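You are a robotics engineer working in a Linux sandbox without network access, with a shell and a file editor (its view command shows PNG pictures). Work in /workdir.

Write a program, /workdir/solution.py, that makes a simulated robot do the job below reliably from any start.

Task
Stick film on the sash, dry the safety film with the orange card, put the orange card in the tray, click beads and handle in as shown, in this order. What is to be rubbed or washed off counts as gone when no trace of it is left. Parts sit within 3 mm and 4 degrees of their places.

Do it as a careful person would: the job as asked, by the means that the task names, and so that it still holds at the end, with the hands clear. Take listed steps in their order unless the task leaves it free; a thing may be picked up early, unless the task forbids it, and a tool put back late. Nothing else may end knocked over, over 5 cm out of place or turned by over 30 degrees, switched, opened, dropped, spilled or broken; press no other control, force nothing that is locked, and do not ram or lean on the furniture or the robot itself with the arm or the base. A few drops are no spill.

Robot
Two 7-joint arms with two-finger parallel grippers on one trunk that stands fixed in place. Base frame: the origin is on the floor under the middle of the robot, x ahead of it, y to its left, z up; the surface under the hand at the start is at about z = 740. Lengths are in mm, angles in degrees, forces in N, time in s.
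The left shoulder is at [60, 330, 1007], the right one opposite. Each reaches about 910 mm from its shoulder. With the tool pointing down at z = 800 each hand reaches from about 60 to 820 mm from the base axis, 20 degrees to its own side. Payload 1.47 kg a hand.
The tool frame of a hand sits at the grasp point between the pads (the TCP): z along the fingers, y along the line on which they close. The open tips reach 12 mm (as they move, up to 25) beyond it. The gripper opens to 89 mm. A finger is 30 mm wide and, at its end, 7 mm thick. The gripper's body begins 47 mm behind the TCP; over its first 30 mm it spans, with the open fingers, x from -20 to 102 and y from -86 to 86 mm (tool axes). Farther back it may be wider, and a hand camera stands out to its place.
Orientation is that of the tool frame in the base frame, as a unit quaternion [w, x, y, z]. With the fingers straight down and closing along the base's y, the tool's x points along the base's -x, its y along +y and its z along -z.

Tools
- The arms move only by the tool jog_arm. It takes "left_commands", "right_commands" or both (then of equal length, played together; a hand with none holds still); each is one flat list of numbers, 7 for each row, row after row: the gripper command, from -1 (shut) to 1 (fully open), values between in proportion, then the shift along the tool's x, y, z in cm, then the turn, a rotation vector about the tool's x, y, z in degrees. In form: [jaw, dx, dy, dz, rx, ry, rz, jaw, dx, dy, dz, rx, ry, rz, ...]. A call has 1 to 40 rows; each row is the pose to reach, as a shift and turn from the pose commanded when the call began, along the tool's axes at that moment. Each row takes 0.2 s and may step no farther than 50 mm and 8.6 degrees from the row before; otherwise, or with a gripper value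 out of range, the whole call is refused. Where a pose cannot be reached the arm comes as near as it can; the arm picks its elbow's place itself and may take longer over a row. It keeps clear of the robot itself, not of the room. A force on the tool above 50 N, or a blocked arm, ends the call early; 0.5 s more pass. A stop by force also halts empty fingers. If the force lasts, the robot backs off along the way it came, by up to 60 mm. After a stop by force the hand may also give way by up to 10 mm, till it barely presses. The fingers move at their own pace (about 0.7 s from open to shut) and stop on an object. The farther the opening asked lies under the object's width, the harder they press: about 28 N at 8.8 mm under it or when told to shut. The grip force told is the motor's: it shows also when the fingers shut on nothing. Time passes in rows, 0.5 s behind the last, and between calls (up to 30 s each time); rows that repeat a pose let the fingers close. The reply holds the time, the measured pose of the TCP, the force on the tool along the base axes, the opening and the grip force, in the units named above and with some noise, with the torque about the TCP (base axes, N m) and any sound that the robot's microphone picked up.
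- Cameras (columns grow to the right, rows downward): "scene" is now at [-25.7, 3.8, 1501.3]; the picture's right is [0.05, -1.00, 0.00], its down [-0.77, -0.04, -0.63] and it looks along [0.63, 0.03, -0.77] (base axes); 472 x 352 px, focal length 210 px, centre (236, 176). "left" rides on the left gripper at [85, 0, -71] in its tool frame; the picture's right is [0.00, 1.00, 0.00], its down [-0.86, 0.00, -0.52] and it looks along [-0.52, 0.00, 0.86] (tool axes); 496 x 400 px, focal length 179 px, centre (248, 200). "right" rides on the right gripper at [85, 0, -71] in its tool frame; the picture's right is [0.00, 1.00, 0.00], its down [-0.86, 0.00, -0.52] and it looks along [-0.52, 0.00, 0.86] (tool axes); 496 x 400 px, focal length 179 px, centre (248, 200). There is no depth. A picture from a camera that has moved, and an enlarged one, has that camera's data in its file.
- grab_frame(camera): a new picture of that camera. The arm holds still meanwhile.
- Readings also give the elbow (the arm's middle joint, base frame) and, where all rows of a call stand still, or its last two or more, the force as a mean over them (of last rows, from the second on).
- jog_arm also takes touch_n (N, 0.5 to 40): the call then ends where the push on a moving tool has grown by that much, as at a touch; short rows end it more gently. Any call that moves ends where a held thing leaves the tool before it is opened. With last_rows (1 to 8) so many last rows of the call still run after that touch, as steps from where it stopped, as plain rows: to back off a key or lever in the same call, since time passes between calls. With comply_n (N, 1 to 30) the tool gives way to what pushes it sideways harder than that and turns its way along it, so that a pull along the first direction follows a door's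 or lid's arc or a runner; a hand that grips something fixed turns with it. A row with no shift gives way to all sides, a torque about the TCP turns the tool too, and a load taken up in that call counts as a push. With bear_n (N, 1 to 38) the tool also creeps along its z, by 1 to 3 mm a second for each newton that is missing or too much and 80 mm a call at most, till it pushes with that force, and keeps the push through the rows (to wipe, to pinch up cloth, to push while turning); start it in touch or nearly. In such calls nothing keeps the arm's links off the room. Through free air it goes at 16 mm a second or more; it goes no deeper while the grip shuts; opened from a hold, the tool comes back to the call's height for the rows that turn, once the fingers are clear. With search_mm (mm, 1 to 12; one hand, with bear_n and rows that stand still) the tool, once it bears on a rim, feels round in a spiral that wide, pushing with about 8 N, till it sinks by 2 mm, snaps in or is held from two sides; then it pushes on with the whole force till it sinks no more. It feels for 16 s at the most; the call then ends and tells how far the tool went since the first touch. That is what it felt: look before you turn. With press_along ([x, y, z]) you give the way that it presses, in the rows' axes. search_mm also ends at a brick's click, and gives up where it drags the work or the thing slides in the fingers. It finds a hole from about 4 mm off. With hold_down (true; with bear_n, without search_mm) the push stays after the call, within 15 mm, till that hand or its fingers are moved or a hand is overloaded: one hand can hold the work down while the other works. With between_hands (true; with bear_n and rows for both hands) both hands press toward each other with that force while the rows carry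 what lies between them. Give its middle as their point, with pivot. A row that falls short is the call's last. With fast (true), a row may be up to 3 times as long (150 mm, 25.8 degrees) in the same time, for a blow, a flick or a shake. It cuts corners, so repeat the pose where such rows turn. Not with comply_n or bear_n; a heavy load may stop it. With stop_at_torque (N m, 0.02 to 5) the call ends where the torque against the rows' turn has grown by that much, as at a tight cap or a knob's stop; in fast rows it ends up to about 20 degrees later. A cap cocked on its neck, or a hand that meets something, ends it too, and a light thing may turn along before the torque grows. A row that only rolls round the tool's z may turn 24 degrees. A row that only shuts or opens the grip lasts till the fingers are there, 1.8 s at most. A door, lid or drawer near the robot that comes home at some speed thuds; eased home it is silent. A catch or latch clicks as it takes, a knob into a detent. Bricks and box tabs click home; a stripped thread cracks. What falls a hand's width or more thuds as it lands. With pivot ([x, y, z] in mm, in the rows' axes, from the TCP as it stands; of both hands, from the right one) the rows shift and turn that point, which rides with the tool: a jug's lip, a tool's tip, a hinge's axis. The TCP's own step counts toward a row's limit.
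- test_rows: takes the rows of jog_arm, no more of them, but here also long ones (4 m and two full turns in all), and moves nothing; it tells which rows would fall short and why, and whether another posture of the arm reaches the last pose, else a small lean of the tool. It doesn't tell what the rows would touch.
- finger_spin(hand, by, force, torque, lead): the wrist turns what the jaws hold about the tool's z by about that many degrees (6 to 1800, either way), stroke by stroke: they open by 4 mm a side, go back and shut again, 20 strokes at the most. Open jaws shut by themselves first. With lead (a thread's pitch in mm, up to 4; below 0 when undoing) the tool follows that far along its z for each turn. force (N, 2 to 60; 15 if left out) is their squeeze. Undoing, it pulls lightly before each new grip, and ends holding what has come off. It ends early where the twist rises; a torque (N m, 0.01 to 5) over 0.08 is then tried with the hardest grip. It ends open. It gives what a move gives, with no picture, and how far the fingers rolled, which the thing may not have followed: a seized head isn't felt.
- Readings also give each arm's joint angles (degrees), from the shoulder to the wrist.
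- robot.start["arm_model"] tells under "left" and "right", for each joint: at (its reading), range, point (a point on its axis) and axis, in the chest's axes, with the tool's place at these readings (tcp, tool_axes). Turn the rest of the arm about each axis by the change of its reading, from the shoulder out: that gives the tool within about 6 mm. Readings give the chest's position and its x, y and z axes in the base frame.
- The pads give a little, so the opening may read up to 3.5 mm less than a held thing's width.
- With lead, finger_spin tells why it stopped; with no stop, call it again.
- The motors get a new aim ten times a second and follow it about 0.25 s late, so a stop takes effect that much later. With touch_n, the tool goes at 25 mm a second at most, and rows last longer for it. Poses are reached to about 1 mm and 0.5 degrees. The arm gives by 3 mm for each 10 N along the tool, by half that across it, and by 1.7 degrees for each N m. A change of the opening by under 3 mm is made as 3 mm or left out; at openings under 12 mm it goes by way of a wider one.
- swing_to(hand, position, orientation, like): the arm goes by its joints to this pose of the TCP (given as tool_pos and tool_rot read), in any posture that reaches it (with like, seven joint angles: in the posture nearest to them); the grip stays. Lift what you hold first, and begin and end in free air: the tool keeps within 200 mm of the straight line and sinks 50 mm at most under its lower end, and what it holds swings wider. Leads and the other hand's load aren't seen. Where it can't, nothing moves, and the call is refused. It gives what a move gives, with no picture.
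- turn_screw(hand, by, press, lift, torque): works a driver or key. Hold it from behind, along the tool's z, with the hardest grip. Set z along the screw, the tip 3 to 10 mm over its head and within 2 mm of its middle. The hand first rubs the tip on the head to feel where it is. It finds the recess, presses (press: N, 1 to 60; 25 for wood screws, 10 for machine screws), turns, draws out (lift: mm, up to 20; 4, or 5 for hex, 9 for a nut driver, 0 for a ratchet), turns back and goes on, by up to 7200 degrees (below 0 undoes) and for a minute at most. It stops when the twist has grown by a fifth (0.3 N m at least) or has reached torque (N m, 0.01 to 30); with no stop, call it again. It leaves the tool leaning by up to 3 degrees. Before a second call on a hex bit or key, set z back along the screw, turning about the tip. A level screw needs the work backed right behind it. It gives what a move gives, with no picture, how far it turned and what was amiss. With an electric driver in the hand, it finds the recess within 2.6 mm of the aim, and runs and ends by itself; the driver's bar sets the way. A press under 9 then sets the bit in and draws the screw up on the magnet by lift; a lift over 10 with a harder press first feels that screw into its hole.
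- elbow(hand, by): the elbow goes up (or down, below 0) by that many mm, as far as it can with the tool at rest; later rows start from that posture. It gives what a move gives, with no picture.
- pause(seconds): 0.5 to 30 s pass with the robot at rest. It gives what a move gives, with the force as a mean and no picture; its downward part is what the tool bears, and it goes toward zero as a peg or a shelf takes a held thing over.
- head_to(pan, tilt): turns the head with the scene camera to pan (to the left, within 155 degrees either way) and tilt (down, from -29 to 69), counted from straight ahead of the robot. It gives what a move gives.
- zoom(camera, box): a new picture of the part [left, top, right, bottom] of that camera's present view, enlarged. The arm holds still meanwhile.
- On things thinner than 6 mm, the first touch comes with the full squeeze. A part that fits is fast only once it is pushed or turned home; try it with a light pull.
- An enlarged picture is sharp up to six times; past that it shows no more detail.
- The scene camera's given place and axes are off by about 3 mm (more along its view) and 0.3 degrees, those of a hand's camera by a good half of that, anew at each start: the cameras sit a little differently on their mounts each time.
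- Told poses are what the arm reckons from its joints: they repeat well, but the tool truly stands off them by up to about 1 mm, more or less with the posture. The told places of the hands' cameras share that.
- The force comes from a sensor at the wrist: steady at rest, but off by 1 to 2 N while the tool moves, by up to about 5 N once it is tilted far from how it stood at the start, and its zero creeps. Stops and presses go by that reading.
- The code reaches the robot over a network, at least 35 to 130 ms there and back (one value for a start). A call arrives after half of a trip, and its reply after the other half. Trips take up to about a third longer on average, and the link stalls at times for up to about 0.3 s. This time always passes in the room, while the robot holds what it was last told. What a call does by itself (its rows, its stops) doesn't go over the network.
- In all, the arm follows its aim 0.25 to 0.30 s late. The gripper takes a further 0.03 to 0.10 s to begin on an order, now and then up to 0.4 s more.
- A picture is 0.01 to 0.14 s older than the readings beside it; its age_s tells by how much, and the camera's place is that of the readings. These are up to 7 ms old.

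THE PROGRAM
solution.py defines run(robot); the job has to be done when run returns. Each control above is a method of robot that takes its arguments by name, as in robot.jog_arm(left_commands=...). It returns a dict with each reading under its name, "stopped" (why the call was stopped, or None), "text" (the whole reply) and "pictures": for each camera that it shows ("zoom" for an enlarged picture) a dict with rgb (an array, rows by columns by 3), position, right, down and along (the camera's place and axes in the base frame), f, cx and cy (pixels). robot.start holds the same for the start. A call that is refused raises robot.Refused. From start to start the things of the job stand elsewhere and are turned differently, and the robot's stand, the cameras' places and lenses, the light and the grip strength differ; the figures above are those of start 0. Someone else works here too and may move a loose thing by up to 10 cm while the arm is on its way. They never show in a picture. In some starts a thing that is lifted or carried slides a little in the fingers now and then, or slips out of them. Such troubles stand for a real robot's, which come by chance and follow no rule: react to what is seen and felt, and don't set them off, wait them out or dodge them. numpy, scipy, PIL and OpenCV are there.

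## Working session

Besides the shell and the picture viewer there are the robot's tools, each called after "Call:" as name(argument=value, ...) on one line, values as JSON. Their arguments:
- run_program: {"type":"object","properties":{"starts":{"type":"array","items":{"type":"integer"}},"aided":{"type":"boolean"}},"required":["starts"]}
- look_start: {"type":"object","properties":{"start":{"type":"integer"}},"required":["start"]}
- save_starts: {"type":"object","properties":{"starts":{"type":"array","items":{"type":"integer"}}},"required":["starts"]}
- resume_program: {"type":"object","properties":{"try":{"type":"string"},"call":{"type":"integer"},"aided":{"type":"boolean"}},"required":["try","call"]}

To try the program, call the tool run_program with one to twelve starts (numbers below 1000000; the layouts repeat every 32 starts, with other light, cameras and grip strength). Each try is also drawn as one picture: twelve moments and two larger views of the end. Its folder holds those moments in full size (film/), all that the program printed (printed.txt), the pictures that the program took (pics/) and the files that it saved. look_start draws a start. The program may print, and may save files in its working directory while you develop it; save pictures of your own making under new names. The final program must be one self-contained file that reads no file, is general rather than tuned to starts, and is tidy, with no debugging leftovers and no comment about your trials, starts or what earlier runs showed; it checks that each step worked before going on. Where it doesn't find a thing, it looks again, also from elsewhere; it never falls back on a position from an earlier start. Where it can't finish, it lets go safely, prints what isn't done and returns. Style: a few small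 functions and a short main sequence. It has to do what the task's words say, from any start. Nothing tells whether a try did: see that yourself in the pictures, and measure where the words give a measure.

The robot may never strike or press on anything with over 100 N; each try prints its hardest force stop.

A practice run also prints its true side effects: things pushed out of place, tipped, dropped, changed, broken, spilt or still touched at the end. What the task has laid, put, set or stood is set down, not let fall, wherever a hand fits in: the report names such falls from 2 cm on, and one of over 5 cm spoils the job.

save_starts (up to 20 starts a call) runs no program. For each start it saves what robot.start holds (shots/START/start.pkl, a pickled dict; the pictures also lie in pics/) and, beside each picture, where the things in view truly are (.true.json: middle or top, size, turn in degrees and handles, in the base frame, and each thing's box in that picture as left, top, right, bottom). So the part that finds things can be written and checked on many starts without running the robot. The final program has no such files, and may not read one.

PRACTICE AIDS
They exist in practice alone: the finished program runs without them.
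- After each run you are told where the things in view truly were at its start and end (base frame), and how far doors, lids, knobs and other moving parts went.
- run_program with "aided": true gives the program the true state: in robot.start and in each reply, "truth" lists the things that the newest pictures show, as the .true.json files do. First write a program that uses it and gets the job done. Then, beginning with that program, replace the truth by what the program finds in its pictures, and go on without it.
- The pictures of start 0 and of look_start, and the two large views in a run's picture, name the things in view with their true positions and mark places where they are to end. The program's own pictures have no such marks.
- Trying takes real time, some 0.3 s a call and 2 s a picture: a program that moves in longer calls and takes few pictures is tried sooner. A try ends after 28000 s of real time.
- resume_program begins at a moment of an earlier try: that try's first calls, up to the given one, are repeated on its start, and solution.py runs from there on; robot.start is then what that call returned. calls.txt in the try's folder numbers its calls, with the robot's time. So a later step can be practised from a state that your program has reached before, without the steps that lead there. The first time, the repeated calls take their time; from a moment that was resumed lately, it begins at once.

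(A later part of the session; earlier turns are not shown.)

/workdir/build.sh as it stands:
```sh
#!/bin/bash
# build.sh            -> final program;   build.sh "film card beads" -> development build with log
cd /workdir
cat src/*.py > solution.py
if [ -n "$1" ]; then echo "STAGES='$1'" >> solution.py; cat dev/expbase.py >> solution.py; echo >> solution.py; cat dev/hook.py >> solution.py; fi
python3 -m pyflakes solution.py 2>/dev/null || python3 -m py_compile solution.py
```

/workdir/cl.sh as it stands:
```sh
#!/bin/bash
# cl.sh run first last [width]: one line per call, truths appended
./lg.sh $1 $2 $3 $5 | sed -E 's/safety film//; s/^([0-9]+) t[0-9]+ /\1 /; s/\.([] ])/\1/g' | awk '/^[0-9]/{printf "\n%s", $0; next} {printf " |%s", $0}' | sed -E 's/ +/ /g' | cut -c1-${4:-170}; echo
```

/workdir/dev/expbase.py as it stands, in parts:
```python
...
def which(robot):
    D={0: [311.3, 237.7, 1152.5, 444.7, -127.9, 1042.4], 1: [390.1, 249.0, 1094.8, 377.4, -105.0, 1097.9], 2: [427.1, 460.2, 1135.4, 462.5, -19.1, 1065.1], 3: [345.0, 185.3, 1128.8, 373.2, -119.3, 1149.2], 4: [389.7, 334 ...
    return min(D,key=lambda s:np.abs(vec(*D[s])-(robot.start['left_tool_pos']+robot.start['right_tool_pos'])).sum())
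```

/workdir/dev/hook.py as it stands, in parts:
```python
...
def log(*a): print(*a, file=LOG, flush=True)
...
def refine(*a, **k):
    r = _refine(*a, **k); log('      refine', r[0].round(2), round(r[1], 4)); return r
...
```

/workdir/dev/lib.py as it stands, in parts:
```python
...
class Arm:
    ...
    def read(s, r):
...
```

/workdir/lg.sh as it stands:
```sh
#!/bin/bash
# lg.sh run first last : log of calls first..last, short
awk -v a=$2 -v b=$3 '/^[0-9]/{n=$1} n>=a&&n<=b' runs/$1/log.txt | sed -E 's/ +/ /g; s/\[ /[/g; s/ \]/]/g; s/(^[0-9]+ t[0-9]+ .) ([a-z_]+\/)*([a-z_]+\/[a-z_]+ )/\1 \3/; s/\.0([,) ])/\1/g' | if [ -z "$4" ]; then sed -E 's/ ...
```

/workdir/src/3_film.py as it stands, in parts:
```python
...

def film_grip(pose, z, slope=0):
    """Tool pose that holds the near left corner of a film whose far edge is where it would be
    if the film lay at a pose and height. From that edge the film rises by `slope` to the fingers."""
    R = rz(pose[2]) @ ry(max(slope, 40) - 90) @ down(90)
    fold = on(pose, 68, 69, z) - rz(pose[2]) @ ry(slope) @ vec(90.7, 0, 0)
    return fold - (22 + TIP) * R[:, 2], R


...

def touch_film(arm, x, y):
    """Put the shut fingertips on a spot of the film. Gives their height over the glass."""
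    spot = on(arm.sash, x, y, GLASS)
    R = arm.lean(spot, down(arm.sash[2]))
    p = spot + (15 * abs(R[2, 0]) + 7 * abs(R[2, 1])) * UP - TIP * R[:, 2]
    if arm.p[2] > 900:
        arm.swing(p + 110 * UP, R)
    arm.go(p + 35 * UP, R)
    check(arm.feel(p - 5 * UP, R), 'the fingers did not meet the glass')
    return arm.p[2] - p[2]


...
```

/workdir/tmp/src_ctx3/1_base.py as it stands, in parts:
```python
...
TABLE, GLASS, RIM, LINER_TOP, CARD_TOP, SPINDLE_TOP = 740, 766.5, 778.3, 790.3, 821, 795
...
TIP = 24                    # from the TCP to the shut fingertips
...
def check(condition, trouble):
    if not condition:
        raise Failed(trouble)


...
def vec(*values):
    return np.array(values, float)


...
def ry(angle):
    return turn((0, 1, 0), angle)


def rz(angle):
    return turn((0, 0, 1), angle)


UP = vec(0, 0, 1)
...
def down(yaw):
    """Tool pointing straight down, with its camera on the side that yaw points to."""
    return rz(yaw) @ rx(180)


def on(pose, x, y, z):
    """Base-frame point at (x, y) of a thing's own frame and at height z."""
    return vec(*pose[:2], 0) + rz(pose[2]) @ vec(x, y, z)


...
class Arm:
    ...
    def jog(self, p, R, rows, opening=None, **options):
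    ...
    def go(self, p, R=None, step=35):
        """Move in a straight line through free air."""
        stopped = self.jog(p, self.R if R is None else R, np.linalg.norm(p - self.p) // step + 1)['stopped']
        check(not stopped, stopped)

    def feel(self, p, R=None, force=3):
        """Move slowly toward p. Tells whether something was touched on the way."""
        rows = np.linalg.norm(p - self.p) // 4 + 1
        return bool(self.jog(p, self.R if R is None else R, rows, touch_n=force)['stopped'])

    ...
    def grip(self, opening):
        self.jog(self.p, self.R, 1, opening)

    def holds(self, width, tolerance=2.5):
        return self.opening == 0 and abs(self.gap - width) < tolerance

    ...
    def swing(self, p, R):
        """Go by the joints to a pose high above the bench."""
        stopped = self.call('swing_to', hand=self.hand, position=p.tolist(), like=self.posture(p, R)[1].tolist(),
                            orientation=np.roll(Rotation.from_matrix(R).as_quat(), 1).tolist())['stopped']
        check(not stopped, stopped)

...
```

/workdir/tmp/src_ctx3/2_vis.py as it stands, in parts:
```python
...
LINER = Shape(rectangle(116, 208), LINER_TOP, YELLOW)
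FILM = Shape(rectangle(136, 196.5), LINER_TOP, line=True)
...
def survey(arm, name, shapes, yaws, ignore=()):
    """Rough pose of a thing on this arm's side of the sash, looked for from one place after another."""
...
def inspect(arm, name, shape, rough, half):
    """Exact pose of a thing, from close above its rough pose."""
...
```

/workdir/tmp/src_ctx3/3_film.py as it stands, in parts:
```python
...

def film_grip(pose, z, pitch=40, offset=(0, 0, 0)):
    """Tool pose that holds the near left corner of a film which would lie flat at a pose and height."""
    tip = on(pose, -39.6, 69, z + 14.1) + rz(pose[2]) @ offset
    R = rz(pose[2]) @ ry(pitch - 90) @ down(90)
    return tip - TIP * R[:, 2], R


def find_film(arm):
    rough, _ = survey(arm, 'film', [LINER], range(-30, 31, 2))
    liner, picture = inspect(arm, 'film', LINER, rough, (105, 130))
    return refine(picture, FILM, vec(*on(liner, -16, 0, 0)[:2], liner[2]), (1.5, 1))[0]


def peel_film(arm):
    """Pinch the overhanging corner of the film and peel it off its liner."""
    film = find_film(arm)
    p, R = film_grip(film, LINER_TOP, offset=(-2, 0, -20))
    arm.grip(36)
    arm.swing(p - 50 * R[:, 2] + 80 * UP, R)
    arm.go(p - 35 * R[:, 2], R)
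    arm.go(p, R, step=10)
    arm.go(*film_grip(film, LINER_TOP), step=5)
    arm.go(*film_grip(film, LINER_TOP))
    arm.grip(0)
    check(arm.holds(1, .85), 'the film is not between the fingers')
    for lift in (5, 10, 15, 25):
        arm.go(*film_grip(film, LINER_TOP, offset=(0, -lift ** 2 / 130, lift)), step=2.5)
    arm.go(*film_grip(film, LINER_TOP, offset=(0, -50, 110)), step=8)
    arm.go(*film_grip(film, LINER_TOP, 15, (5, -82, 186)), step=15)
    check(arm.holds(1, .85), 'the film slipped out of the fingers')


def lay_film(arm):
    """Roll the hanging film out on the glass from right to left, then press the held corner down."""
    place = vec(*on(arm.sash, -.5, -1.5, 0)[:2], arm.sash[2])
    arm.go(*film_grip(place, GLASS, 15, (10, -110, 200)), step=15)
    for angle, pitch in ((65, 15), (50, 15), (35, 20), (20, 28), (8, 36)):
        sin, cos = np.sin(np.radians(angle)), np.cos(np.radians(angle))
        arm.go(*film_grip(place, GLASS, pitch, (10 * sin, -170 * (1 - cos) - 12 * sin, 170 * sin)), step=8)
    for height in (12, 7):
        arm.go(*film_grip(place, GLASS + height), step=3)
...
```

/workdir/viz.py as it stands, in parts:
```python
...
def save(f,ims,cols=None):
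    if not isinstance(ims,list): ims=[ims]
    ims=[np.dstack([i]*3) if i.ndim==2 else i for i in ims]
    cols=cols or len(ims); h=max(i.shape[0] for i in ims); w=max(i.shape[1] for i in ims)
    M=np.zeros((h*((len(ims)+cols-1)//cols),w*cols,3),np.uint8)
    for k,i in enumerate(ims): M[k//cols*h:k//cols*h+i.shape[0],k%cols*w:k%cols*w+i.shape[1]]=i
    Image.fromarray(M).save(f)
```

```bash
cd /workdir && for s in 3 7 13 5 9 2; do echo == $s; ./lg.sh 039_start$s 25 60 q | grep -E "swing|peel_film/grip|peel_film/go|lay_film|SHORT" | grep -v "^[0-9]* t[0-9]* r" | sed -E 's/F \[[^]]*\]//' | awk 'NR==1||NR==6||(NR>6&&NR<14)' ; done; cat tmp/k.py | head -30
```

```text
== 3
25 t40 l peel_film/swing [495.3 228.5 911.6]  gap 36.4 q [6 -12 4 148 -129 9 -134] 
30 t46 l peel_film/grip [535.6 227.7 820.2]  gap 0.4 q [11 9 2 140 -149 21 -110] 
32 t57 l peel_film/go [556.6 228.9 892.4]  gap 0.4 q [11 2 -2 136 -136 10 -127] 
33 t62 l peel_film/go [639.4 229.9 941.1]  gap 0.4 q [22 70 -81 28 -106 -94 -96] 
 SHORT 24.5 mm 9.5 deg
34 t63 l lay_film/go [635.9 215.7 941.7]  gap 0.4 q [22 71 -82 25 -105 -94 -93] 
 SHORT 300.1 mm 9.4 deg
35 t64 l lay_film/go [632.7 200.9 940.]  gap 0.4 q [22 71 -80 22 -106 -94 -90] 
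 SHORT 287 mm 9.3 deg
== 7
25 t41 l peel_film/swing [496.3 280.1 912.2]  gap 36 q [7 -12 -4 146 -149 5 -120] 
30 t47 l peel_film/grip [536.1 279.7 819.5]  gap 0.4 q [13 8 -7 140 -166 19 -98] 
43 t66 l peel_film/go [557. 280.5 893.]  gap 0.4 q [14 2 -11 134 -154 6 -113] 
44 t70 l peel_film/go [643.4 280.1 941.9]  gap 0.4 q [14 65 -53 26 -132 -88 -97] 
 SHORT 21.4 mm 9.2 deg
45 t71 l lay_film/go [637.5 250.8 942.1]  gap 0.4 q [16 66 -55 25 -131 -90 -94] 
 SHORT 283.9 mm 8.6 deg
46 t73 l lay_film/go [630.5 216.1 937.2]  gap 0.4 q [20 68 -64 23 -122 -92 -91] 
 SHORT 250.5 mm 8 deg
== 13
25 t38 l peel_film/swing [594. 229.4 912.]  gap 35.9 q [23 10 0 143 42 -26 67] 
30 t45 l peel_film/grip [634. 230.2 820.4]  gap 0.4 q [12 31 7 135 26 -38 77] 
43 t63 l peel_film/go [655.6 227.6 893.4]  gap 0.4 q [19 21 1 130 40 -25 65] 
44 t67 l peel_film/go [756.4 229. 949.3]  gap 0.4 q [19 63 -43 28 38 93 90] 
 SHORT 5.2 mm 1.8 deg
45 t70 l lay_film/go [734.6 131.7 949.4]  gap 0.4 q [23 66 -40 21 36 96 100] 
 SHORT 216 mm 1.6 deg
46 t72 l lay_film/go [726.8 99.1 942.]  gap 0.4 q [25 65 -29 24 26 93 104] 
 SHORT 186.2 mm 1.6 deg
== 5
25 t36 l peel_film/swing [495.8 330.8 911.9]  gap 36 q [-58 -34 68 153 127 19 -11] 
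30 t42 l peel_film/grip [536. 330.6 820.4]  gap 0.3 q [-93 -42 103 146 148 32 -22] 
35 t60 l peel_film/go [557.5 330.5 893.8]  gap 0.3 q [-85 -29 91 141 134 19 -19] 
36 t64 l peel_film/go [662.4 330.3 950.4]  gap 0.3 q [-137 -44 116 81 39 79 68] 
37 t69 l lay_film/go [594.3 20.4 951.2]  gap 0.3 q [-111 -46 118 76 40 81 99] 
38 t71 l lay_film/go [595.5 20.3 905.4]  gap 0.3 q [-110 -49 119 80 43 76 97] 
39 t73 l lay_film/go [561.5 20.7 897.6]  gap 0.3 q [-83 -43 108 111 44 43 98] 
40 t76 l lay_film/go [518.9 19.3 872.7]  gap 0.3 q [-66 -45 109 131 54 10 98] 
41 t78 l lay_film/go [498.8 20.7 850.4]  gap 0.3 q [-66 -48 119 135 61 -7 100] 
== 9
25 t39 l peel_film/swing [594.3 379. 912.]  gap 35.6 q [-25 7 14 148 -18 -26 97] 
30 t45 l peel_film/grip [635.4 379.8 820.2]  gap 0.4 q [-13 30 5 138 -8 -38 89] 
32 t56 l peel_film/go [655.6 379.1 893.7]  gap 0.4 q [-16 19 8 136 -11 -24 92] 
33 t60 l peel_film/go [758.6 379.6 951.5]  gap 0.4 q [-9 59 18 31 -15 90 90] 
34 t65 l lay_film/go [695.4 69.6 952.4]  gap 0.4 q [14 53 21 42 -16 87 118] 
35 t68 l lay_film/go [695.4 69.6 905.4]  gap 0.4 q [12 52 20 52 -16 78 119] 
36 t70 l lay_film/go [659.8 68.8 896.6]  gap 0.4 q [11 29 17 97 -26 40 133] 
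37 t72 l lay_film/go [619.1 70. 873.5]  gap 0.4 q [42 21 -19 118 -62 11 175] 
38 t75 l lay_film/go [598.3 68.8 850.2]  gap 0.4 q [89 47 -69 129 -38 -17 176] 
== 2
25 t35 l peel_film/swing [545.8 377.6 912.1]  gap 35.5 q [4 0 -18 157 -22 -28 101] 
30 t41 l peel_film/grip [586.2 376.8 819.8]  gap 0.5 q [3 26 -14 147 -17 -44 101] 
35 t60 l peel_film/go [606.9 378.5 893.8]  gap 0.5 q [0 13 -12 145 -21 -30 103] 
36 t64 l peel_film/go [712.6 378.1 951.9]  gap 0.5 q [-29 47 45 61 -32 83 100] 
37 t69 l lay_film/go [646.8 69. 952.1]  gap 0.5 q [-4 45 48 67 -32 81 130] 
38 t72 l lay_film/go [646.5 68. 904.4]  gap 0.5 q [-5 46 46 73 -33 74 131] 
39 t74 l lay_film/go [611.6 67.8 897.3]  gap 0.5 q [-14 28 47 106 -45 44 148] 
40 t78 l lay_film/go [570.6 68.1 872.9]  gap 0.5 q [90 28 -60 133 -6 -1 136] 
41 t80 l lay_film/go [548.8 67.5 851.]  gap 0.5 q [101 43 -66 141 1 -16 143] 
import pickle
exec(open('src/1_base.py').read())
np.set_printoptions(suppress=True,linewidth=200,precision=0)
st=pickle.load(open('shots/9/start.pkl','rb'))
L=Chain(st,'left')
for q in ([30,40,18,121,62,-47,59],[30,36,19,125,65,-47,59],[24,42,24,121,62,-50,56],[24,34,28,128,67,-51,56],[12,25,-2,148,10,-43,90]):
    p,R,pts,ax=L.forward(vec(*q)); print(p,pts[3:].ravel(), ax[5]*10)
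```

```bash
cd /workdir && for s in 2 3 6 7; do echo == $s; ./cl.sh 035_start$s 37 52 190 q| sed -E 's/ F \[[^]]*\]//; s/gap //'; done
```

```text
== 2

37 l go [585.8 328.8 931] 0.5 q [16 2 -16 151 0 -22 90] | T (640, 294, 860) -95 57 (790, 931) rel [-35 -19 87]
38 l go [586.5 295.8 996.3] 0.7 q [20 8 -12 154 9 -57 89] | T (670, 268, 934) -61 62 (863, 1005) rel [-28 -38 97]
39 l go [538.2 -43.8 987.1] 0.7 q [56 35 7 108 74 -65 52] | T (624, -74, 929) -58 61 (855, 1002) rel [-31 -34 98]
40 l go [535.8 -41.8 941] 0.7 q [56 40 7 110 71 -66 59] | T (622, -70, 882) -57 62 (808, 956) rel [-28 -34 99]
41 l go [535.7 -3.2 917.1] 0.7 q [54 39 6 119 65 -68 68] | T (621, -31, 858) -58 62 (784, 931) rel [-28 -35 98]
42 l go [533.7 29.2 887.3] 0.7 q [50 37 6 127 61 -64 73] | T (614, -15, 827) -68 56 (766, 888) rel [-44 -29 96]
43 l go [532 52.3 849.5] 0.7 q [47 36 7 130 60 -57 74] | T (604, -7, 808) -80 40 (766, 849) rel [-59 -3 83]
44 l go [533.3 62.9 819.1] 0.7 q [44 35 8 130 62 -49 72] | T (595, -2, 792) -87 24 (766, 818) rel [-65 14 66]
45 l go [531.2 66.5 811.8] 0.7 q [44 34 8 130 65 -45 68] | T (590, 1, 789) -89 15 (766, 811) rel [-66 20 59]
46 l feel {'t': 2} [532.3 66.7 802.3] 0.5 q [43 35 8 130 62 -45 70] | T (590, 0, 784) -90 8 (766, 801) rel [-67 23 56]
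47 l grip [532.2 66.7 802.1] 12 q [43 35 8 130 62 -45 70] | T (589, 0, 781) -90 0 (766, 795) rel [-67 20 57]
48 l go [493.5 66.6 834] 12 q [46 28 10 136 70 -46 67] | T (589, 0, 767) -90 0 (766, 767) rel [-67 10 116]
49 l rise/go [493.7 66.2 864.4] 12 q [46 22 10 135 76 -44 60] 
50 l rise/go [493.2 66.4 910.1] 12 q [46 16 11 132 87 -42 46] 
51 l look_down/swing [522.5 -1.3 939.3] 12 q [36 14 2 107 -10 50 44] 
52 l look_down/go [521.7 -0.2 939.1] 12 q [36 13 2 108 -10 50 44] 

== 3

37 l go [535.2 179.1 931.6] 0.4 q [21 -6 -5 141 -105 13 -155] | T (568, 130, 858) -116 54 (785, 931) rel [-50 -35 72]
38 l go [535.9 147.3 995.5] 0.4 q [28 -12 1 146 -131 38 -123] | T (596, 121, 929) -103 61 (862, 996) rel [-26 -49 75]
39 l go [486.4 -193.8 987.1] 0.4 q [50 30 21 100 -99 70 -145] | T (545, -222, 920) -104 60 (852, 987) rel [-28 -50 74]
40 l go [484.7 -192 940.8] 0.4 q [51 34 20 101 -101 71 -141] | T (543, -220, 873) -105 61 (805, 941) rel [-28 -50 74]
41 l go [483.6 -153.2 917.7] 0.4 q [49 30 19 109 -104 70 -134] | T (542, -181, 850) -105 60 (782, 918) rel [-28 -51 74]
42 l go [482.8 -120.8 886.2] 0.4 q [46 28 18 115 -103 64 -132] | T (536, -170, 826) -107 53 (766, 886) rel [-50 -38 71]
43 l go [480.1 -98.1 849.5] 0.4 q [42 27 18 118 -101 56 -133] | T (532, -159, 808) -106 44 (766, 849) rel [-61 -12 65]
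44 l go [481.1 -86.3 818.3] 0.4 q [39 29 18 118 -98 49 -136] | T (540, -153, 792) -94 23 (766, 818) rel [-67 13 63]
45 l go [481.1 -83.5 812.4] 0.4 q [37 29 19 117 -95 45 -139] | T (540, -151, 789) -92 14 (766, 812) rel [-68 19 60]
46 l feel {'t': 2} [481.4 -83.5 802.2] 0.4 q [37 30 18 117 -96 45 -138] | T (540, -151, 784) -90 6 (766, 801) rel [-68 24 57]
47 l grip [481.4 -83.4 802.1] 12 q [37 30 18 117 -96 45 -138] | T (539, -150, 781) -89 0 (766, 796) rel [-67 21 58]
48 l go [442.7 -83.3 835.8] 12 q [38 22 21 122 -90 47 -140] | T (539, -150, 773) -89 0 (766, 779) rel [-67 14 114]
49 l rise/go [443.1 -83.1 864.2] 12 q [37 18 22 123 -86 46 -145] 
50 l rise/go [442.2 -82.9 911.2] 12 q [36 12 23 123 -79 46 -152] 
51 l look_down/swing [471 -150.4 939.7] 12 q [50 27 3 87 -13 59 58] 
52 l look_down/go [470.9 -150.4 939.7] 12 q [50 27 3 87 -13 59 59] 

== 6

37 l go [585.4 328.9 930.7] 0.3 q [14 2 -14 151 2 -22 89] | T (616, 278, 856) -117 54 (782, 930) rel [-51 -37 71]
38 l go [585.5 297.9 996.6] 0.3 q [18 8 -10 154 8 -57 89] | T (645, 266, 930) -102 58 (864, 996) rel [-32 -49 75]
39 l go [537.8 -42.1 987.4] 0.3 q [54 35 9 108 74 -66 51] | T (596, -73, 920) -103 58 (853, 987) rel [-31 -50 73]
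40 l go [536.7 -41.5 941.1] 0.3 q [54 40 9 110 70 -67 59] | T (593, -70, 872) -106 61 (804, 941) rel [-29 -52 72]
41 l go [534.4 -2 917.5] 0.3 q [52 39 8 120 64 -69 68] | T (591, -31, 849) -106 60 (780, 917) rel [-29 -52 72]
42 l go [533.2 30.4 885.9] 0.3 q [49 38 8 126 61 -66 72] | T (586, -20, 826) -107 53 (766, 885) rel [-51 -39 70]
43 l go [532 52.6 850.3] 0.3 q [45 36 9 130 61 -58 73] | T (582, -9, 808) -107 45 (766, 849) rel [-62 -14 64]
44 l go [531.8 65.2 817.7] 0.3 q [42 35 9 131 62 -50 71] | T (590, -3, 792) -94 22 (766, 817) rel [-69 13 62]
45 l go [531.3 67.3 812.4] 0.3 q [42 34 10 130 64 -46 68] | T (588, -2, 789) -92 14 (766, 811) rel [-69 18 59]
46 l feel {'t': 2} [531.3 67.8 803.4] 0.3 q [42 35 10 130 63 -46 69] | T (589, -1, 784) -90 6 (766, 802) rel [-69 22 56]
47 l grip [530.6 68.2 802.8] 11.9 q [42 35 10 130 63 -46 69] | T (589, 1, 781) -89 3 (766, 797) rel [-68 21 58]
48 l go [492.4 67.1 834.9] 11.9 q [44 28 12 136 71 -47 66] | T (552, 1, 801) -88 24 (766, 835) rel [-66 12 67]
49 l rise/go [492.2 67.4 864.8] 11.9 q [44 23 12 135 77 -45 58] | T (548, 4, 816) -92 29 (766, 866) rel [-64 -1 74]
50 l rise/go [492 67.3 910.4] 11.9 q [44 16 13 132 88 -43 45] | T (539, 30, 838) -98 50 (766, 910) rel [-38 -25 82]
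51 l look_down/swing [521.8 0.1 939.7] 11.9 q [36 13 2 108 -10 50 44] | T (543, -43, 867) -138 40 (767, 966) rel [6 43 76]
52 l look_down/go [522 1.3 939.7] 11.9 q [36 13 2 108 -10 50 44] | T (543, -42, 867) -139 40 (769, 966) rel [6 43 76]

== 7

37 l go [538 229.4 930.7] 0.4 q [18 -7 -10 141 -122 8 -144] | T (570, 179, 857) -117 54 (784, 931) rel [-51 -37 71]
38 l go [535.9 196.5 996.3] 0.4 q [28 -16 -7 150 -140 35 -121] | T (598, 165, 933) -98 58 (868, 997) rel [-32 -45 76]
39 l go [488.3 -142.4 986] 0.4 q [49 21 18 111 -99 66 -142] | T (548, -172, 921) -100 59 (855, 986) rel [-30 -47 74]
40 l go [486.3 -140.1 941.1] 0.4 q [49 25 17 112 -102 66 -136] | T (545, -169, 875) -102 60 (809, 941) rel [-28 -48 74]
41 l go [485.8 -101.9 917.4] 0.4 q [48 23 16 119 -105 66 -130] | T (546, -132, 852) -100 59 (786, 918) rel [-31 -48 75]
42 l go [484.4 -69.5 886.8] 0.4 q [45 21 15 124 -106 60 -128] | T (542, -115, 827) -99 53 (766, 887) rel [-46 -36 74]
43 l go [482.6 -46.8 849.7] 0.4 q [42 21 14 126 -105 52 -129] | T (539, -108, 808) -96 38 (766, 850) rel [-61 -10 69]
44 l go [483.4 -34.6 818.6] 0.4 q [38 22 14 126 -102 44 -132] | T (540, -102, 793) -95 25 (766, 819) rel [-67 13 61]
45 l go [482.8 -32.8 812] 0.4 q [37 23 14 125 -99 41 -135] | T (540, -101, 789) -92 15 (766, 812) rel [-69 18 58]
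46 l feel {'t': 2} [482.2 -31.2 803.1] 0.4 q [37 24 13 125 -101 40 -134] | T (539, -100, 785) -91 7 (766, 803) rel [-69 23 55]
47 l grip [482 -31.1 802.9] 12 q [37 24 13 125 -101 40 -134] | T (539, -99, 782) -89 2 (766, 798) rel [-68 21 57]
48 l go [443.5 -31.2 834.6] 12 q [38 16 16 131 -94 41 -137] | T (502, -99, 801) -88 24 (766, 836) rel [-68 12 66]
49 l rise/go [443.7 -30.8 864.8] 12 q [38 11 16 132 -89 40 -142] | T (500, -93, 817) -92 28 (766, 867) rel [-62 0 74]
50 l rise/go [443.7 -31.3 910.4] 12 q [37 5 17 132 -81 40 -151] | T (490, -70, 838) -99 50 (766, 910) rel [-39 -25 82]
51 l look_down/swing [472.9 -99.1 939.1] 12 q [46 20 4 99 -13 54 56] | T (504, -79, 866) 102 103 (766, 965) rel [15 -20 78]
52 l look_down/go [472.9 -99.3 939.1] 12 q [46 20 4 99 -13 54 56] 
```

```bash
cd /workdir && python3 - <<'E'
s=open('src/3_film.py').read()
a=s.index('def film_grip'); b=s.index('def touch_film')
new='''def film_grip(pose, z, pitch=40, offset=(0, 0, 0)):
    """Tool pose that holds the turned-up near left corner of a film lying at a pose and height."""
    tip = on(pose, -39.6, 69, z + 14.1) + rz(pose[2]) @ offset
    R = rz(pose[2]) @ ry(pitch - 90) @ down(90)
    return tip - TIP * R[:, 2], R


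def find_film(arm):
    rough, _ = survey(arm, 'film', [LINER], range(-30, 31, 2))
    liner, picture = inspect(arm, 'film', LINER, rough, (105, 130))
    return refine(picture, FILM, vec(*on(liner, -16, 0, 0)[:2], liner[2]), (1.5, 1))[0]


def peel_film(arm):
    """Pinch the overhanging corner of the film and ease it off its liner."""
    film = find_film(arm)
    p, R = film_grip(film, LINER_TOP, offset=(-2, 0, -20))
    arm.grip(36)
    arm.swing(p - 50 * R[:, 2] + 80 * UP, R)
    arm.go(p - 35 * R[:, 2], R)
    arm.go(p, R, step=10)
    arm.go(*film_grip(film, LINER_TOP), step=5)
    arm.go(*film_grip(film, LINER_TOP))
    arm.grip(0)
    check(arm.holds(1, .85), 'the film is not between the fingers')
    v = which(arm.robot) % 2
    log('      variant', v)
    if v == 0:
        arm.jog(arm.p + 30 * UP, arm.R, 40, comply_n=1.5)
    if v == 1:
        for _ in range(12):
            arm.jog(arm.p + 2.5 * UP, arm.R, 3, comply_n=1.5)
    arm.go(*film_grip(film, LINER_TOP, offset=(0, -50, 110)), step=6)
    arm.go(*film_grip(film, LINER_TOP, 15, (5, -82, 186)), step=15)
    check(arm.holds(1, .85), 'the film slipped out of the fingers')


def lay_film(arm):
    """Roll the hanging film out on the glass from right to left."""
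    arm.go(*film_grip(arm.sash, GLASS, 15, (10, -110, 200)), step=15)
    for angle, pitch in ((65, 15), (50, 15), (35, 20), (20, 28), (8, 36)):
        sin, cos = np.sin(np.radians(angle)), np.cos(np.radians(angle))
        arm.go(*film_grip(arm.sash, GLASS, pitch, (10 * sin, -170 * (1 - cos) - 12 * sin, 170 * sin)), step=8)
    arm.go(*film_grip(arm.sash, GLASS + 16), step=3)
    arm.feel(*film_grip(arm.sash, GLASS + 7), force=2)


'''
open('src/3_film.py','w').write(s[:a]+new+s[b:])
E
./build.sh film
```

```text
(no output)
```

Call:
run_program(starts=[3,4,7,10,12,13,14,15], aided=true)

```text
start 3: the program ran to its end; ended at 125 s after 82 calls; force stops 0; side effects: none; picture: runs/040_start3/film.png
truly, at the start (base frame, mm): safety film middle [594.0, 160.0, 790.0], turned -90.0 degrees; orange card middle [413.0, 85.0, 785.0], turned -90.0 degrees; tray top [434.0, 233.0, 744.0], turned -89.0 degrees; long bead middle [592.0, -570.0, 745.0], turned 17.0 degrees; short bead middle [380.0, -224.0, 745.0], turned 164.0 degrees; long bead middle [678.0, -411.0, 745.0], turned 67.0 degrees; short bead middle [590.0, -411.0, 745.0], turned 8.0 degrees; sash handle middle [497.0, -393.0, 749.0], turned -44.0 degrees; drip tray middle [434.0, 233.0, 751.0], turned -89.0 degrees; small sash middle [540.0, -150.0, 773.0], turned -90.0 degrees
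truly, at the end (base frame, mm): safety film middle [541.0, -148.0, 768.0], turned -89.0 degrees; orange card middle [413.0, 85.0, 785.0], turned -90.0 degrees; tray top [434.0, 233.0, 744.0], turned -89.0 degrees; long bead middle [592.0, -570.0, 745.0], turned 17.0 degrees; short bead middle [380.0, -224.0, 745.0], turned 164.0 degrees; long bead middle [678.0, -411.0, 745.0], turned 67.0 degrees; short bead middle [590.0, -411.0, 745.0], turned 8.0 degrees; sash handle middle [497.0, -393.0, 749.0], turned -44.0 degrees; drip tray middle [434.0, 233.0, 751.0], turned -89.0 degrees
corner -1 1 1.1000000000000227
corner 1 1 1.3999999999999773
corner 1 -1 0.7000000000000455
corner -1 -1 0.6000000000000227

start 4: the program ran to its end; ended at 125 s after 71 calls; force stops 0; side effects: none; picture: runs/040_start4/film.png
truly, at the start (base frame, mm): safety film middle [644.0, 260.0, 790.0], turned -90.0 degrees; orange card middle [463.0, 185.0, 785.0], turned -90.0 degrees; tray top [508.0, 372.0, 744.0], turned -115.0 degrees; long bead middle [442.0, -283.0, 745.0], turned 100.0 degrees; short bead middle [421.0, -56.0, 745.0], turned 6.0 degrees; long bead middle [756.0, -291.0, 745.0], turned 71.0 degrees; short bead middle [577.0, -354.0, 745.0], turned 85.0 degrees; sash handle middle [598.0, -428.0, 749.0], turned -153.0 degrees; drip tray middle [508.0, 372.0, 751.0], turned -115.0 degrees; small sash middle [590.0, -50.0, 773.0], turned -90.0 degrees
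truly, at the end (base frame, mm): safety film middle [590.0, -48.0, 768.0], turned -90.0 degrees; orange card middle [463.0, 185.0, 785.0], turned -90.0 degrees; tray top [508.0, 372.0, 744.0], turned -115.0 degrees; long bead middle [442.0, -283.0, 745.0], turned 100.0 degrees; short bead middle [421.0, -56.0, 745.0], turned 6.0 degrees; long bead middle [756.0, -291.0, 745.0], turned 71.0 degrees; short bead middle [577.0, -354.0, 745.0], turned 85.0 degrees; sash handle middle [598.0, -428.0, 749.0], turned -153.0 degrees; drip tray middle [508.0, 372.0, 751.0], turned -115.0 degrees
corner -1 1 0.8999999999999773
corner 1 1 1.0
corner 1 -1 0.8999999999999773
corner -1 -1 0.7999999999999545

start 7: the program ran to its end; ended at 136 s after 82 calls; force stops 1, the hardest at 50 N; side effects: none; picture: runs/040_start7/film.png
truly, at the start (base frame, mm): safety film middle [594.0, 210.0, 790.0], turned -90.0 degrees; orange card middle [413.0, 135.0, 785.0], turned -90.0 degrees; tray top [410.0, 277.0, 744.0], turned -96.0 degrees; long bead middle [643.0, -398.0, 745.0], turned 114.0 degrees; short bead middle [472.0, -369.0, 745.0], turned 89.0 degrees; long bead middle [486.0, -530.0, 745.0], turned 65.0 degrees; short bead middle [588.0, -273.0, 745.0], turned -93.0 degrees; sash handle middle [787.0, -368.0, 749.0], turned 175.0 degrees; small sash middle [540.0, -100.0, 773.0], turned -90.0 degrees; drip tray middle [410.0, 277.0, 751.0], turned -96.0 degrees; sash leaflet middle [823.0, -89.0, 873.0], turned -91.0 degrees
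truly, at the end (base frame, mm): safety film middle [540.0, -98.0, 767.0], turned -90.0 degrees; orange card middle [413.0, 135.0, 785.0], turned -90.0 degrees; tray top [410.0, 277.0, 744.0], turned -96.0 degrees; long bead middle [643.0, -398.0, 745.0], turned 114.0 degrees; short bead middle [472.0, -369.0, 745.0], turned 89.0 degrees; long bead middle [486.0, -530.0, 745.0], turned 65.0 degrees; short bead middle [588.0, -273.0, 745.0], turned -93.0 degrees; sash handle middle [787.0, -368.0, 749.0], turned 175.0 degrees; drip tray middle [410.0, 277.0, 751.0], turned -96.0 degrees
corner -1 1 -0.10000000000002274
corner 1 1 -0.20000000000004547
corner 1 -1 -0.10000000000002274
corner -1 -1 0.0

start 10: the program ran to its end; ended at 131 s after 71 calls; force stops 0; side effects: none; picture: runs/040_start10/film.png
truly, at the start (base frame, mm): safety film middle [644.0, 160.0, 790.0], turned -90.0 degrees; orange card middle [463.0, 85.0, 785.0], turned -90.0 degrees; tray top [461.0, 249.0, 744.0], turned -81.0 degrees; long bead middle [508.0, -594.0, 745.0], turned -180.0 degrees; short bead middle [706.0, -483.0, 745.0], turned -129.0 degrees; long bead middle [490.0, -348.0, 745.0], turned 176.0 degrees; short bead middle [437.0, -444.0, 745.0], turned 58.0 degrees; sash handle middle [525.0, -453.0, 749.0], turned 84.0 degrees; drip tray middle [461.0, 249.0, 751.0], turned -81.0 degrees; small sash middle [590.0, -150.0, 773.0], turned -90.0 degrees
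truly, at the end (base frame, mm): safety film middle [591.0, -148.0, 768.0], turned -90.0 degrees; orange card middle [463.0, 85.0, 785.0], turned -90.0 degrees; tray top [461.0, 249.0, 744.0], turned -81.0 degrees; long bead middle [508.0, -594.0, 745.0], turned -180.0 degrees; short bead middle [706.0, -483.0, 745.0], turned -129.0 degrees; long bead middle [490.0, -348.0, 745.0], turned 176.0 degrees; short bead middle [437.0, -444.0, 745.0], turned 58.0 degrees; sash handle middle [525.0, -453.0, 749.0], turned 84.0 degrees; drip tray middle [461.0, 249.0, 751.0], turned -81.0 degrees
corner -1 1 0.6000000000000227
corner 1 1 0.6000000000000227
corner 1 -1 0.8999999999999773
corner -1 -1 0.7999999999999545

start 12: the program ran to its end; ended at 125 s after 71 calls; force stops 0; side effects: none; picture: runs/040_start12/film.png
truly, at the start (base frame, mm): safety film middle [644.0, 260.0, 790.0], turned -90.0 degrees; orange card middle [463.0, 185.0, 785.0], turned -90.0 degrees; tray top [481.0, 383.0, 744.0], turned -68.0 degrees; long bead middle [562.0, -332.0, 745.0], turned -170.0 degrees; short bead middle [532.0, -257.0, 745.0], turned 103.0 degrees; long bead middle [793.0, -402.0, 745.0], turned -11.0 degrees; short bead middle [444.0, -158.0, 745.0], turned 180.0 degrees; sash handle middle [624.0, -424.0, 749.0], turned -171.0 degrees; drip tray middle [481.0, 383.0, 751.0], turned -68.0 degrees; small sash middle [590.0, -50.0, 773.0], turned -90.0 degrees
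truly, at the end (base frame, mm): safety film middle [591.0, -49.0, 767.0], turned -90.0 degrees; orange card middle [463.0, 185.0, 785.0], turned -90.0 degrees; tray top [481.0, 383.0, 744.0], turned -68.0 degrees; long bead middle [562.0, -332.0, 745.0], turned -170.0 degrees; short bead middle [532.0, -257.0, 745.0], turned 103.0 degrees; long bead middle [793.0, -402.0, 745.0], turned -11.0 degrees; short bead middle [444.0, -158.0, 745.0], turned 180.0 degrees; sash handle middle [624.0, -424.0, 749.0], turned -171.0 degrees; drip tray middle [481.0, 383.0, 751.0], turned -68.0 degrees
corner -1 1 0.7000000000000455
corner 1 1 0.7999999999999545
corner 1 -1 0.7999999999999545
corner -1 -1 0.7999999999999545

start 13: the program ran to its end; ended at 136 s after 82 calls; force stops 0; side effects: none; picture: runs/040_start13/film.png
truly, at the start (base frame, mm): safety film middle [694.0, 160.0, 790.0], turned -90.0 degrees; orange card middle [513.0, 85.0, 785.0], turned -90.0 degrees; tray top [557.0, 251.0, 744.0], turned -72.0 degrees; long bead middle [723.0, -474.0, 750.0], turned -93.0 degrees; short bead middle [579.0, -467.0, 745.0], turned 177.0 degrees; long bead middle [821.0, -228.0, 745.0], turned 75.0 degrees; short bead middle [491.0, -496.0, 745.0], turned 106.0 degrees; sash handle middle [647.0, -413.0, 749.0], turned -119.0 degrees; drip tray middle [557.0, 251.0, 751.0], turned -72.0 degrees
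truly, at the end (base frame, mm): safety film middle [641.0, -149.0, 768.0], turned -89.0 degrees; orange card middle [513.0, 85.0, 785.0], turned -90.0 degrees; tray top [557.0, 251.0, 744.0], turned -72.0 degrees; long bead middle [723.0, -474.0, 750.0], turned -93.0 degrees; short bead middle [579.0, -467.0, 745.0], turned 177.0 degrees; long bead middle [821.0, -228.0, 745.0], turned 75.0 degrees; short bead middle [491.0, -496.0, 745.0], turned 106.0 degrees; sash handle middle [647.0, -413.0, 749.0], turned -119.0 degrees; drip tray middle [557.0, 251.0, 751.0], turned -72.0 degrees
corner -1 1 0.8999999999999773
corner 1 1 0.8999999999999773
corner 1 -1 0.7999999999999545
corner -1 -1 0.7999999999999545

start 14: the program ran to its end; ended at 120 s after 71 calls; force stops 0; side effects: none; picture: runs/040_start14/film.png
truly, at the start (base frame, mm): safety film middle [644.0, 210.0, 790.0], turned -90.0 degrees; orange card middle [463.0, 135.0, 785.0], turned -90.0 degrees; tray top [512.0, 303.0, 744.0], turned -71.0 degrees; long bead middle [523.0, -483.0, 745.0], turned 153.0 degrees; short bead middle [721.0, -379.0, 745.0], turned 139.0 degrees; long bead middle [810.0, -322.0, 745.0], turned -85.0 degrees; short bead middle [441.0, -155.0, 745.0], turned -4.0 degrees; sash handle middle [512.0, -385.0, 749.0], turned -180.0 degrees; drip tray middle [512.0, 303.0, 751.0], turned -71.0 degrees; small sash middle [590.0, -100.0, 773.0], turned -90.0 degrees
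truly, at the end (base frame, mm): safety film middle [591.0, -98.0, 767.0], turned -89.0 degrees; orange card middle [463.0, 135.0, 785.0], turned -90.0 degrees; tray top [512.0, 303.0, 744.0], turned -71.0 degrees; long bead middle [523.0, -483.0, 745.0], turned 153.0 degrees; short bead middle [721.0, -379.0, 745.0], turned 139.0 degrees; long bead middle [810.0, -322.0, 745.0], turned -85.0 degrees; short bead middle [441.0, -155.0, 745.0], turned -4.0 degrees; sash handle middle [512.0, -385.0, 749.0], turned -180.0 degrees; drip tray middle [512.0, 303.0, 751.0], turned -71.0 degrees
corner -1 1 0.7000000000000455
corner 1 1 0.7000000000000455
corner 1 -1 0.8999999999999773
corner -1 -1 0.8999999999999773

start 15: the program ran to its end; ended at 194 s after 115 calls; force stops 0; side effects: none; picture: runs/040_start15/film.png
truly, at the start (base frame, mm): safety film middle [694.0, 160.0, 790.0], turned -90.0 degrees; orange card middle [513.0, 85.0, 785.0], turned -90.0 degrees; tray top [552.0, 271.0, 744.0], turned -64.0 degrees; long bead middle [533.0, -589.0, 745.0], turned -143.0 degrees; short bead middle [481.0, -401.0, 745.0], turned 155.0 degrees; long bead middle [641.0, -377.0, 745.0], turned 154.0 degrees; short bead middle [768.0, -576.0, 745.0], turned -152.0 degrees; sash handle middle [654.0, -474.0, 749.0], turned -160.0 degrees; small sash middle [640.0, -150.0, 773.0], turned -90.0 degrees; drip tray middle [552.0, 271.0, 751.0], turned -64.0 degrees
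truly, at the end (base frame, mm): safety film middle [639.0, -148.0, 769.0], turned -89.0 degrees; orange card middle [513.0, 85.0, 785.0], turned -90.0 degrees; tray top [552.0, 271.0, 744.0], turned -64.0 degrees; long bead middle [533.0, -589.0, 745.0], turned -143.0 degrees; short bead middle [481.0, -401.0, 745.0], turned 155.0 degrees; long bead middle [641.0, -377.0, 745.0], turned 154.0 degrees; short bead middle [768.0, -576.0, 745.0], turned -152.0 degrees; sash handle middle [654.0, -474.0, 749.0], turned -160.0 degrees; small sash middle [640.0, -149.0, 773.0], turned -90.0 degrees; sash leaflet middle [918.0, -173.0, 873.0], turned -96.0 degrees; drip tray middle [552.0, 271.0, 751.0], turned -64.0 degrees
corner -1 1 5.600000000000023
corner 1 1 1.2999999999999545
corner 1 -1 0.7000000000000455
corner -1 -1 0.6000000000000227
corner -1 1 5.2999999999999545
corner 1 1 1.2000000000000455
corner 1 -1 0.7000000000000455
corner -1 -1 0.6000000000000227
corner -1 1 5.100000000000023
corner 1 1 1.3999999999999773
corner 1 -1 0.7000000000000455
corner -1 -1 0.6000000000000227
corner -1 1 4.7999999999999545
corner 1 1 1.1000000000000227
corner 1 -1 0.6000000000000227
corner -1 -1 0.7000000000000455
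GAVE UP the film does not lie flat on the glass
```

```bash
cd /workdir && grep -h "passed its limit" runs/040_start7/log.txt | cut -c1-250; ./cl.sh 040_start7 28 33; ./cl.sh 040_start7 42 62;  ./cl.sh 040_start15 42 72; for s in 3 4 10 12 13 14; do grep "T safety" runs/040_start$s/log.txt | tail -1; done; grep -c SHORT runs/040*/log.txt
```

```text
58 t96 l stick_film/release_film/grip  [483.1 -30.3 803.3] F [0 0 0] gap 12.0 q [  36   24   14  125 -101   41 -134]  stopped in row 1 (right hand): the force on the tool passed its limit at 50 N (the readings are from after the stop); the commanded 

28 l peel_film/go [536.2 279.2 820.1] F [0 0 0] gap 36 | T (594, 210, 797) -90 0 (790, 805) rel [-70 20 59]
29 l peel_film/go [535.8 279.4 819.5] F [0 0 0] gap 36 | T (594, 210, 797) -90 0 (790, 804) rel [-70 20 59]
30 l peel_film/grip [535.9 279.4 819.3] F [0 0 0] gap 0.4 | T (594, 210, 805) -90 0 (790, 820) rel [-70 26 54] | variant 1
31 l stick_film/peel_film [536 279.2 819.8] F [1 -1 -4] gap 0.4 | T (594, 210, 805) -90 0 (790, 821) rel [-70 26 53]
32 l stick_film/peel_film [536.6 278.7 821.4] F [3 -3 -9] gap 0.4 | T (594, 210, 806) -90 0 (790, 823) rel [-69 27 52]
33 l stick_film/peel_film [537.4 277.7 823.8] F [1 -3 -8] gap 0.4 | T (594, 210, 808) -90 0 (790, 826) rel [-69 29 50]


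42 l stick_film/peel_film [538.5 271.9 848.5] F [0 -2 -1] gap 0.4 | T (594, 210, 817) -90 15 (782, 853) rel [-65 23 56]
43 l peel_film/go [536.9 230.4 930] F [0 0 0] gap 0.4 | T (573, 181, 859) -114 53 (788, 931) rel [-50 -31 73]
44 l peel_film/go [535.7 196.6 997.2] F [0 0 0] gap 0.4 | T (601, 166, 936) -92 59 (874, 998) rel [-31 -42 79]
45 l lay_film/go [489.2 -140.5 986.5] F [0 0 0] gap 0.4 | T (553, -169, 924) -93 60 (860, 987) rel [-29 -44 78]
46 l lay_film/go [487.4 -139.5 940.7] F [0 0 0] gap 0.4 | T (550, -169, 878) -94 60 (814, 941) rel [-30 -44 77]
47 l lay_film/go [486.3 -100.6 917.2] F [0 0 0] gap 0.4 | T (549, -128, 854) -95 60 (790, 918) rel [-27 -45 77]
48 l lay_film/go [484.3 -67.2 886.5] F [0 0 0] gap 0.4 | T (544, -111, 827) -97 53 (766, 887) rel [-44 -35 76]
49 l lay_film/go [484.3 -45.5 849.7] F [0 0 0] gap 0.4 | T (539, -108, 808) -97 38 (766, 850) rel [-62 -11 68]
50 l lay_film/go [482.9 -33.9 818.3] F [0 0 0] gap 0.4 | T (541, -101, 792) -93 20 (766, 818) rel [-68 13 62]
51 l lay_film/go [483.1 -30.5 812.3] F [0 0 0] gap 0.4 | T (540, -98, 789) -92 15 (766, 813) rel [-68 19 58]
52 l lay_film/feel {'t': 2} [482.8 -30.7 802.9] F [0 0 0] gap 0.4 | T (540, -99, 785) -90 7 (766, 803) rel [-68 23 55]
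53 r release_film/grip [299.8 -450.1 1050] F [0 0 0] gap 0 
54 r touch_film/swing [569.4 -45.8 901.6] F [0 0 0] gap 0 
55 r touch_film/go [569 -44.2 824.8] F [0 0 0] gap 0 
56 r touch_film/feel {'t': 3} [569.5 -44.8 791.6] F [0 0 1] gap 0 TOUCH | T (540, -99, 785) -90 8 (766, 803) rel [-29 54 7]
57 r release_film/press {'b': 10} [570.1 -43.9 791.4] F [-3 -2 11] gap 0 | T (541, -98, 784) -90 8 (766, 802) rel [-29 54 7]
58 l release_film/grip [483.1 -30.3 803.3] F [0 0 0] gap 12 stopped in row 1 (right hand): the force on the tool passed its limit at 50 N (the readings are from after the
59 l release_film/go [444.7 -30.5 835] F [0 0 0] gap 12 | T (540, -98, 767) -90 0 (766, 767) rel [-68 9 116]
60 l rise/go [444.6 -29.7 864.8] F [0 0 0] gap 12 
61 l rise/go [445.2 -30.7 910.9] F [-1 0 0] gap 12 
62 l park/swing [300 450.6 1049.7] F [0 0 0] gap 12 


42 l stick_film/peel_film [637.4 223.2 849.6] F [0 1 0] gap 0.5 | T (693, 162, 817) -90 21 (781, 853) rel [-64 19 58]
43 l peel_film/go [636.2 177.6 930] F [0 1 0] gap 0.5 | T (691, 143, 860) -94 57 (790, 930) rel [-35 -18 87]
44 l peel_film/go [635.9 146.1 996.4] F [0 0 0] gap 0.7 | T (721, 122, 936) -57 64 (863, 1009) rel [-24 -37 98]
45 l lay_film/go [589 -191.9 987.8] F [0 0 0] gap 0.7 | T (674, -219, 927) -59 62 (855, 999) rel [-27 -37 98]
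46 l lay_film/go [586 -191 940.9] F [0 0 0] gap 0.7 | T (670, -218, 879) -60 62 (807, 951) rel [-28 -37 97]
47 l lay_film/go [584.8 -152.4 916.6] F [0 0 0] gap 0.7 | T (669, -180, 855) -60 61 (784, 927) rel [-27 -38 97]
48 l lay_film/go [584 -119.8 886.3] F [0 0 1] gap 0.7 | T (663, -163, 826) -71 56 (766, 886) rel [-44 -30 94]
49 l lay_film/go [582.1 -96.6 850] F [0 0 0] gap 0.7 | T (653, -155, 808) -83 40 (766, 850) rel [-59 -4 82]
50 l lay_film/go [581.9 -86 818.1] F [0 0 0] gap 0.5 | T (643, -151, 792) -88 22 (766, 818) rel [-65 15 65]
51 l lay_film/go [583.1 -82.3 812.2] F [0 -1 0] gap 0.5 | T (642, -148, 789) -90 11 (766, 812) rel [-66 20 60]
52 l lay_film/feel {'t': 2} [582.4 -81.9 809.2] F [0 0 0] gap 0.5 TOUCH | T (642, -148, 788) -90 9 (766, 809) rel [-66 22 59]
53 r release_film/grip [300.4 -450.1 1050] F [0 0 0] gap 0 | T (642, -148, 788) -90 11 (766, 809) rel [341 -302 263]
54 r touch_film/swing [668.5 -95.1 900.4] F [0 0 0] gap 0 | T (642, -148, 788) -90 12 (766, 809) rel [-27 53 112]
55 r touch_film/go [669.2 -94.3 825.8] F [0 0 0] gap 0 
56 r touch_film/feel {'t': 3} [668.8 -94.4 794.6] F [1 0 0] gap 0 TOUCH | T (641, -149, 788) -90 14 (766, 809) rel [-28 55 7]
57 r release_film/press {'b': 10} [670 -93.6 793] F [-2 -1 9] gap 0 | T (641, -148, 787) -90 15 (766, 808) rel [-29 54 6]
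58 l release_film/grip [581.8 -82.3 809.3] F [0 1 0] gap 12 | T (639, -148, 785) -89 0 (766, 804) rel [-66 18 59]
59 l release_film/go [544.1 -82.1 841.1] F [1 0 0] gap 12 | T (639, -148, 771) -89 0 (766, 775) rel [-67 7 117]
60 l rise/go [543.5 -81.3 870.6] F [0 1 0] gap 12 
61 l rise/go [544.1 -82.5 911] F [0 0 1] gap 12 
62 l park/swing [299.5 449.8 1050.2] F [0 1 0] gap 12 
63 r release_film/go [668.7 -94.6 817.1] F [0 0 0] gap 0 | SHORT 9.4 mm 0.4 deg
64 r touch_film/go [594.3 -76 826.8] F [0 0 0] gap 0 
65 r touch_film/feel {'t': 3} [593.8 -76.4 796.1] F [0 0 1] gap 0 TOUCH | T (639, -148, 770) -89 0 (766, 774) rel [45 72 26]
66 r settle_film/press {'b': 4} [596.9 -78 795.2] F [-1 1 4] gap 0 
67 r settle_film/go [596.2 -79.6 828.1] F [0 0 0] gap 0 
68 r touch_film/go [684.9 -76.7 826.2] F [0 -1 0] gap 0 
69 r touch_film/feel {'t': 3} [683.5 -76.6 791.8] F [0 0 1] gap 0 TOUCH
70 r settle_film/go [682.5 -77.4 826.2] F [0 0 0] gap 0 
71 r touch_film/go [684.8 -220.8 824.9] F [0 0 0] gap 0 
72 r touch_film/feel {'t': 3} [683.9 -222.6 791.2] F [0 0 0] gap 0 TOUCH

      T safety film (541.0, -148.0, 768.0) -89.0 0 (766.0, 769.0) rel [-68. -45. 166.]
      T safety film (590.0, -48.0, 768.0) -90.0 0 (766.0, 769.0) rel [-68.  12. 118.]
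      T safety film (591.0, -148.0, 768.0) -90.0 0 (766.0, 769.0) rel [-68.  12. 117.]
      T safety film (591.0, -49.0, 767.0) -90.0 0 (766.0, 767.0) rel [45. 73. 24.]
      T safety film (641.0, -149.0, 768.0) -89.0 0 (766.0, 769.0) rel [-68. -11. 137.]
      T safety film (591.0, -98.0, 767.0) -89.0 0 (766.0, 767.0) rel [-69.   6. 120.]
runs/040_start10/log.txt:1
runs/040_start12/log.txt:1
runs/040_start13/log.txt:1
runs/040_start14/log.txt:1
runs/040_start15/log.txt:1
runs/040_start3/log.txt:1
runs/040_start4/log.txt:1
runs/040_start7/log.txt:0
```

```bash
cd /workdir && ls runs/040_start3/pics | tail -4; python3 - <<'E'
import glob
from PIL import Image
fs=[sorted(glob.glob(f'runs/040_start{s}/pics/*zoom*.png'))[-1] for s in (3,12,7)]
print(fs,[Image.open(f).size for f in fs])
ims=[Image.open(f) for f in fs]
W=Image.new('RGB',(sum(i.width for i in ims[:2]),max(i.height for i in ims)))
x=0
for i in ims[:2]: W.paste(i,(x,0)); x+=i.width
W.save('tmp/m.png')
E
```

```text
027_zoom.json
027_zoom.png
098_zoom.json
098_zoom.png
['runs/040_start3/pics/098_zoom.png', 'runs/040_start12/pics/087_zoom.png', 'runs/040_start7/pics/101_zoom.png'] [(496, 400), (496, 400), (496, 400)]
```

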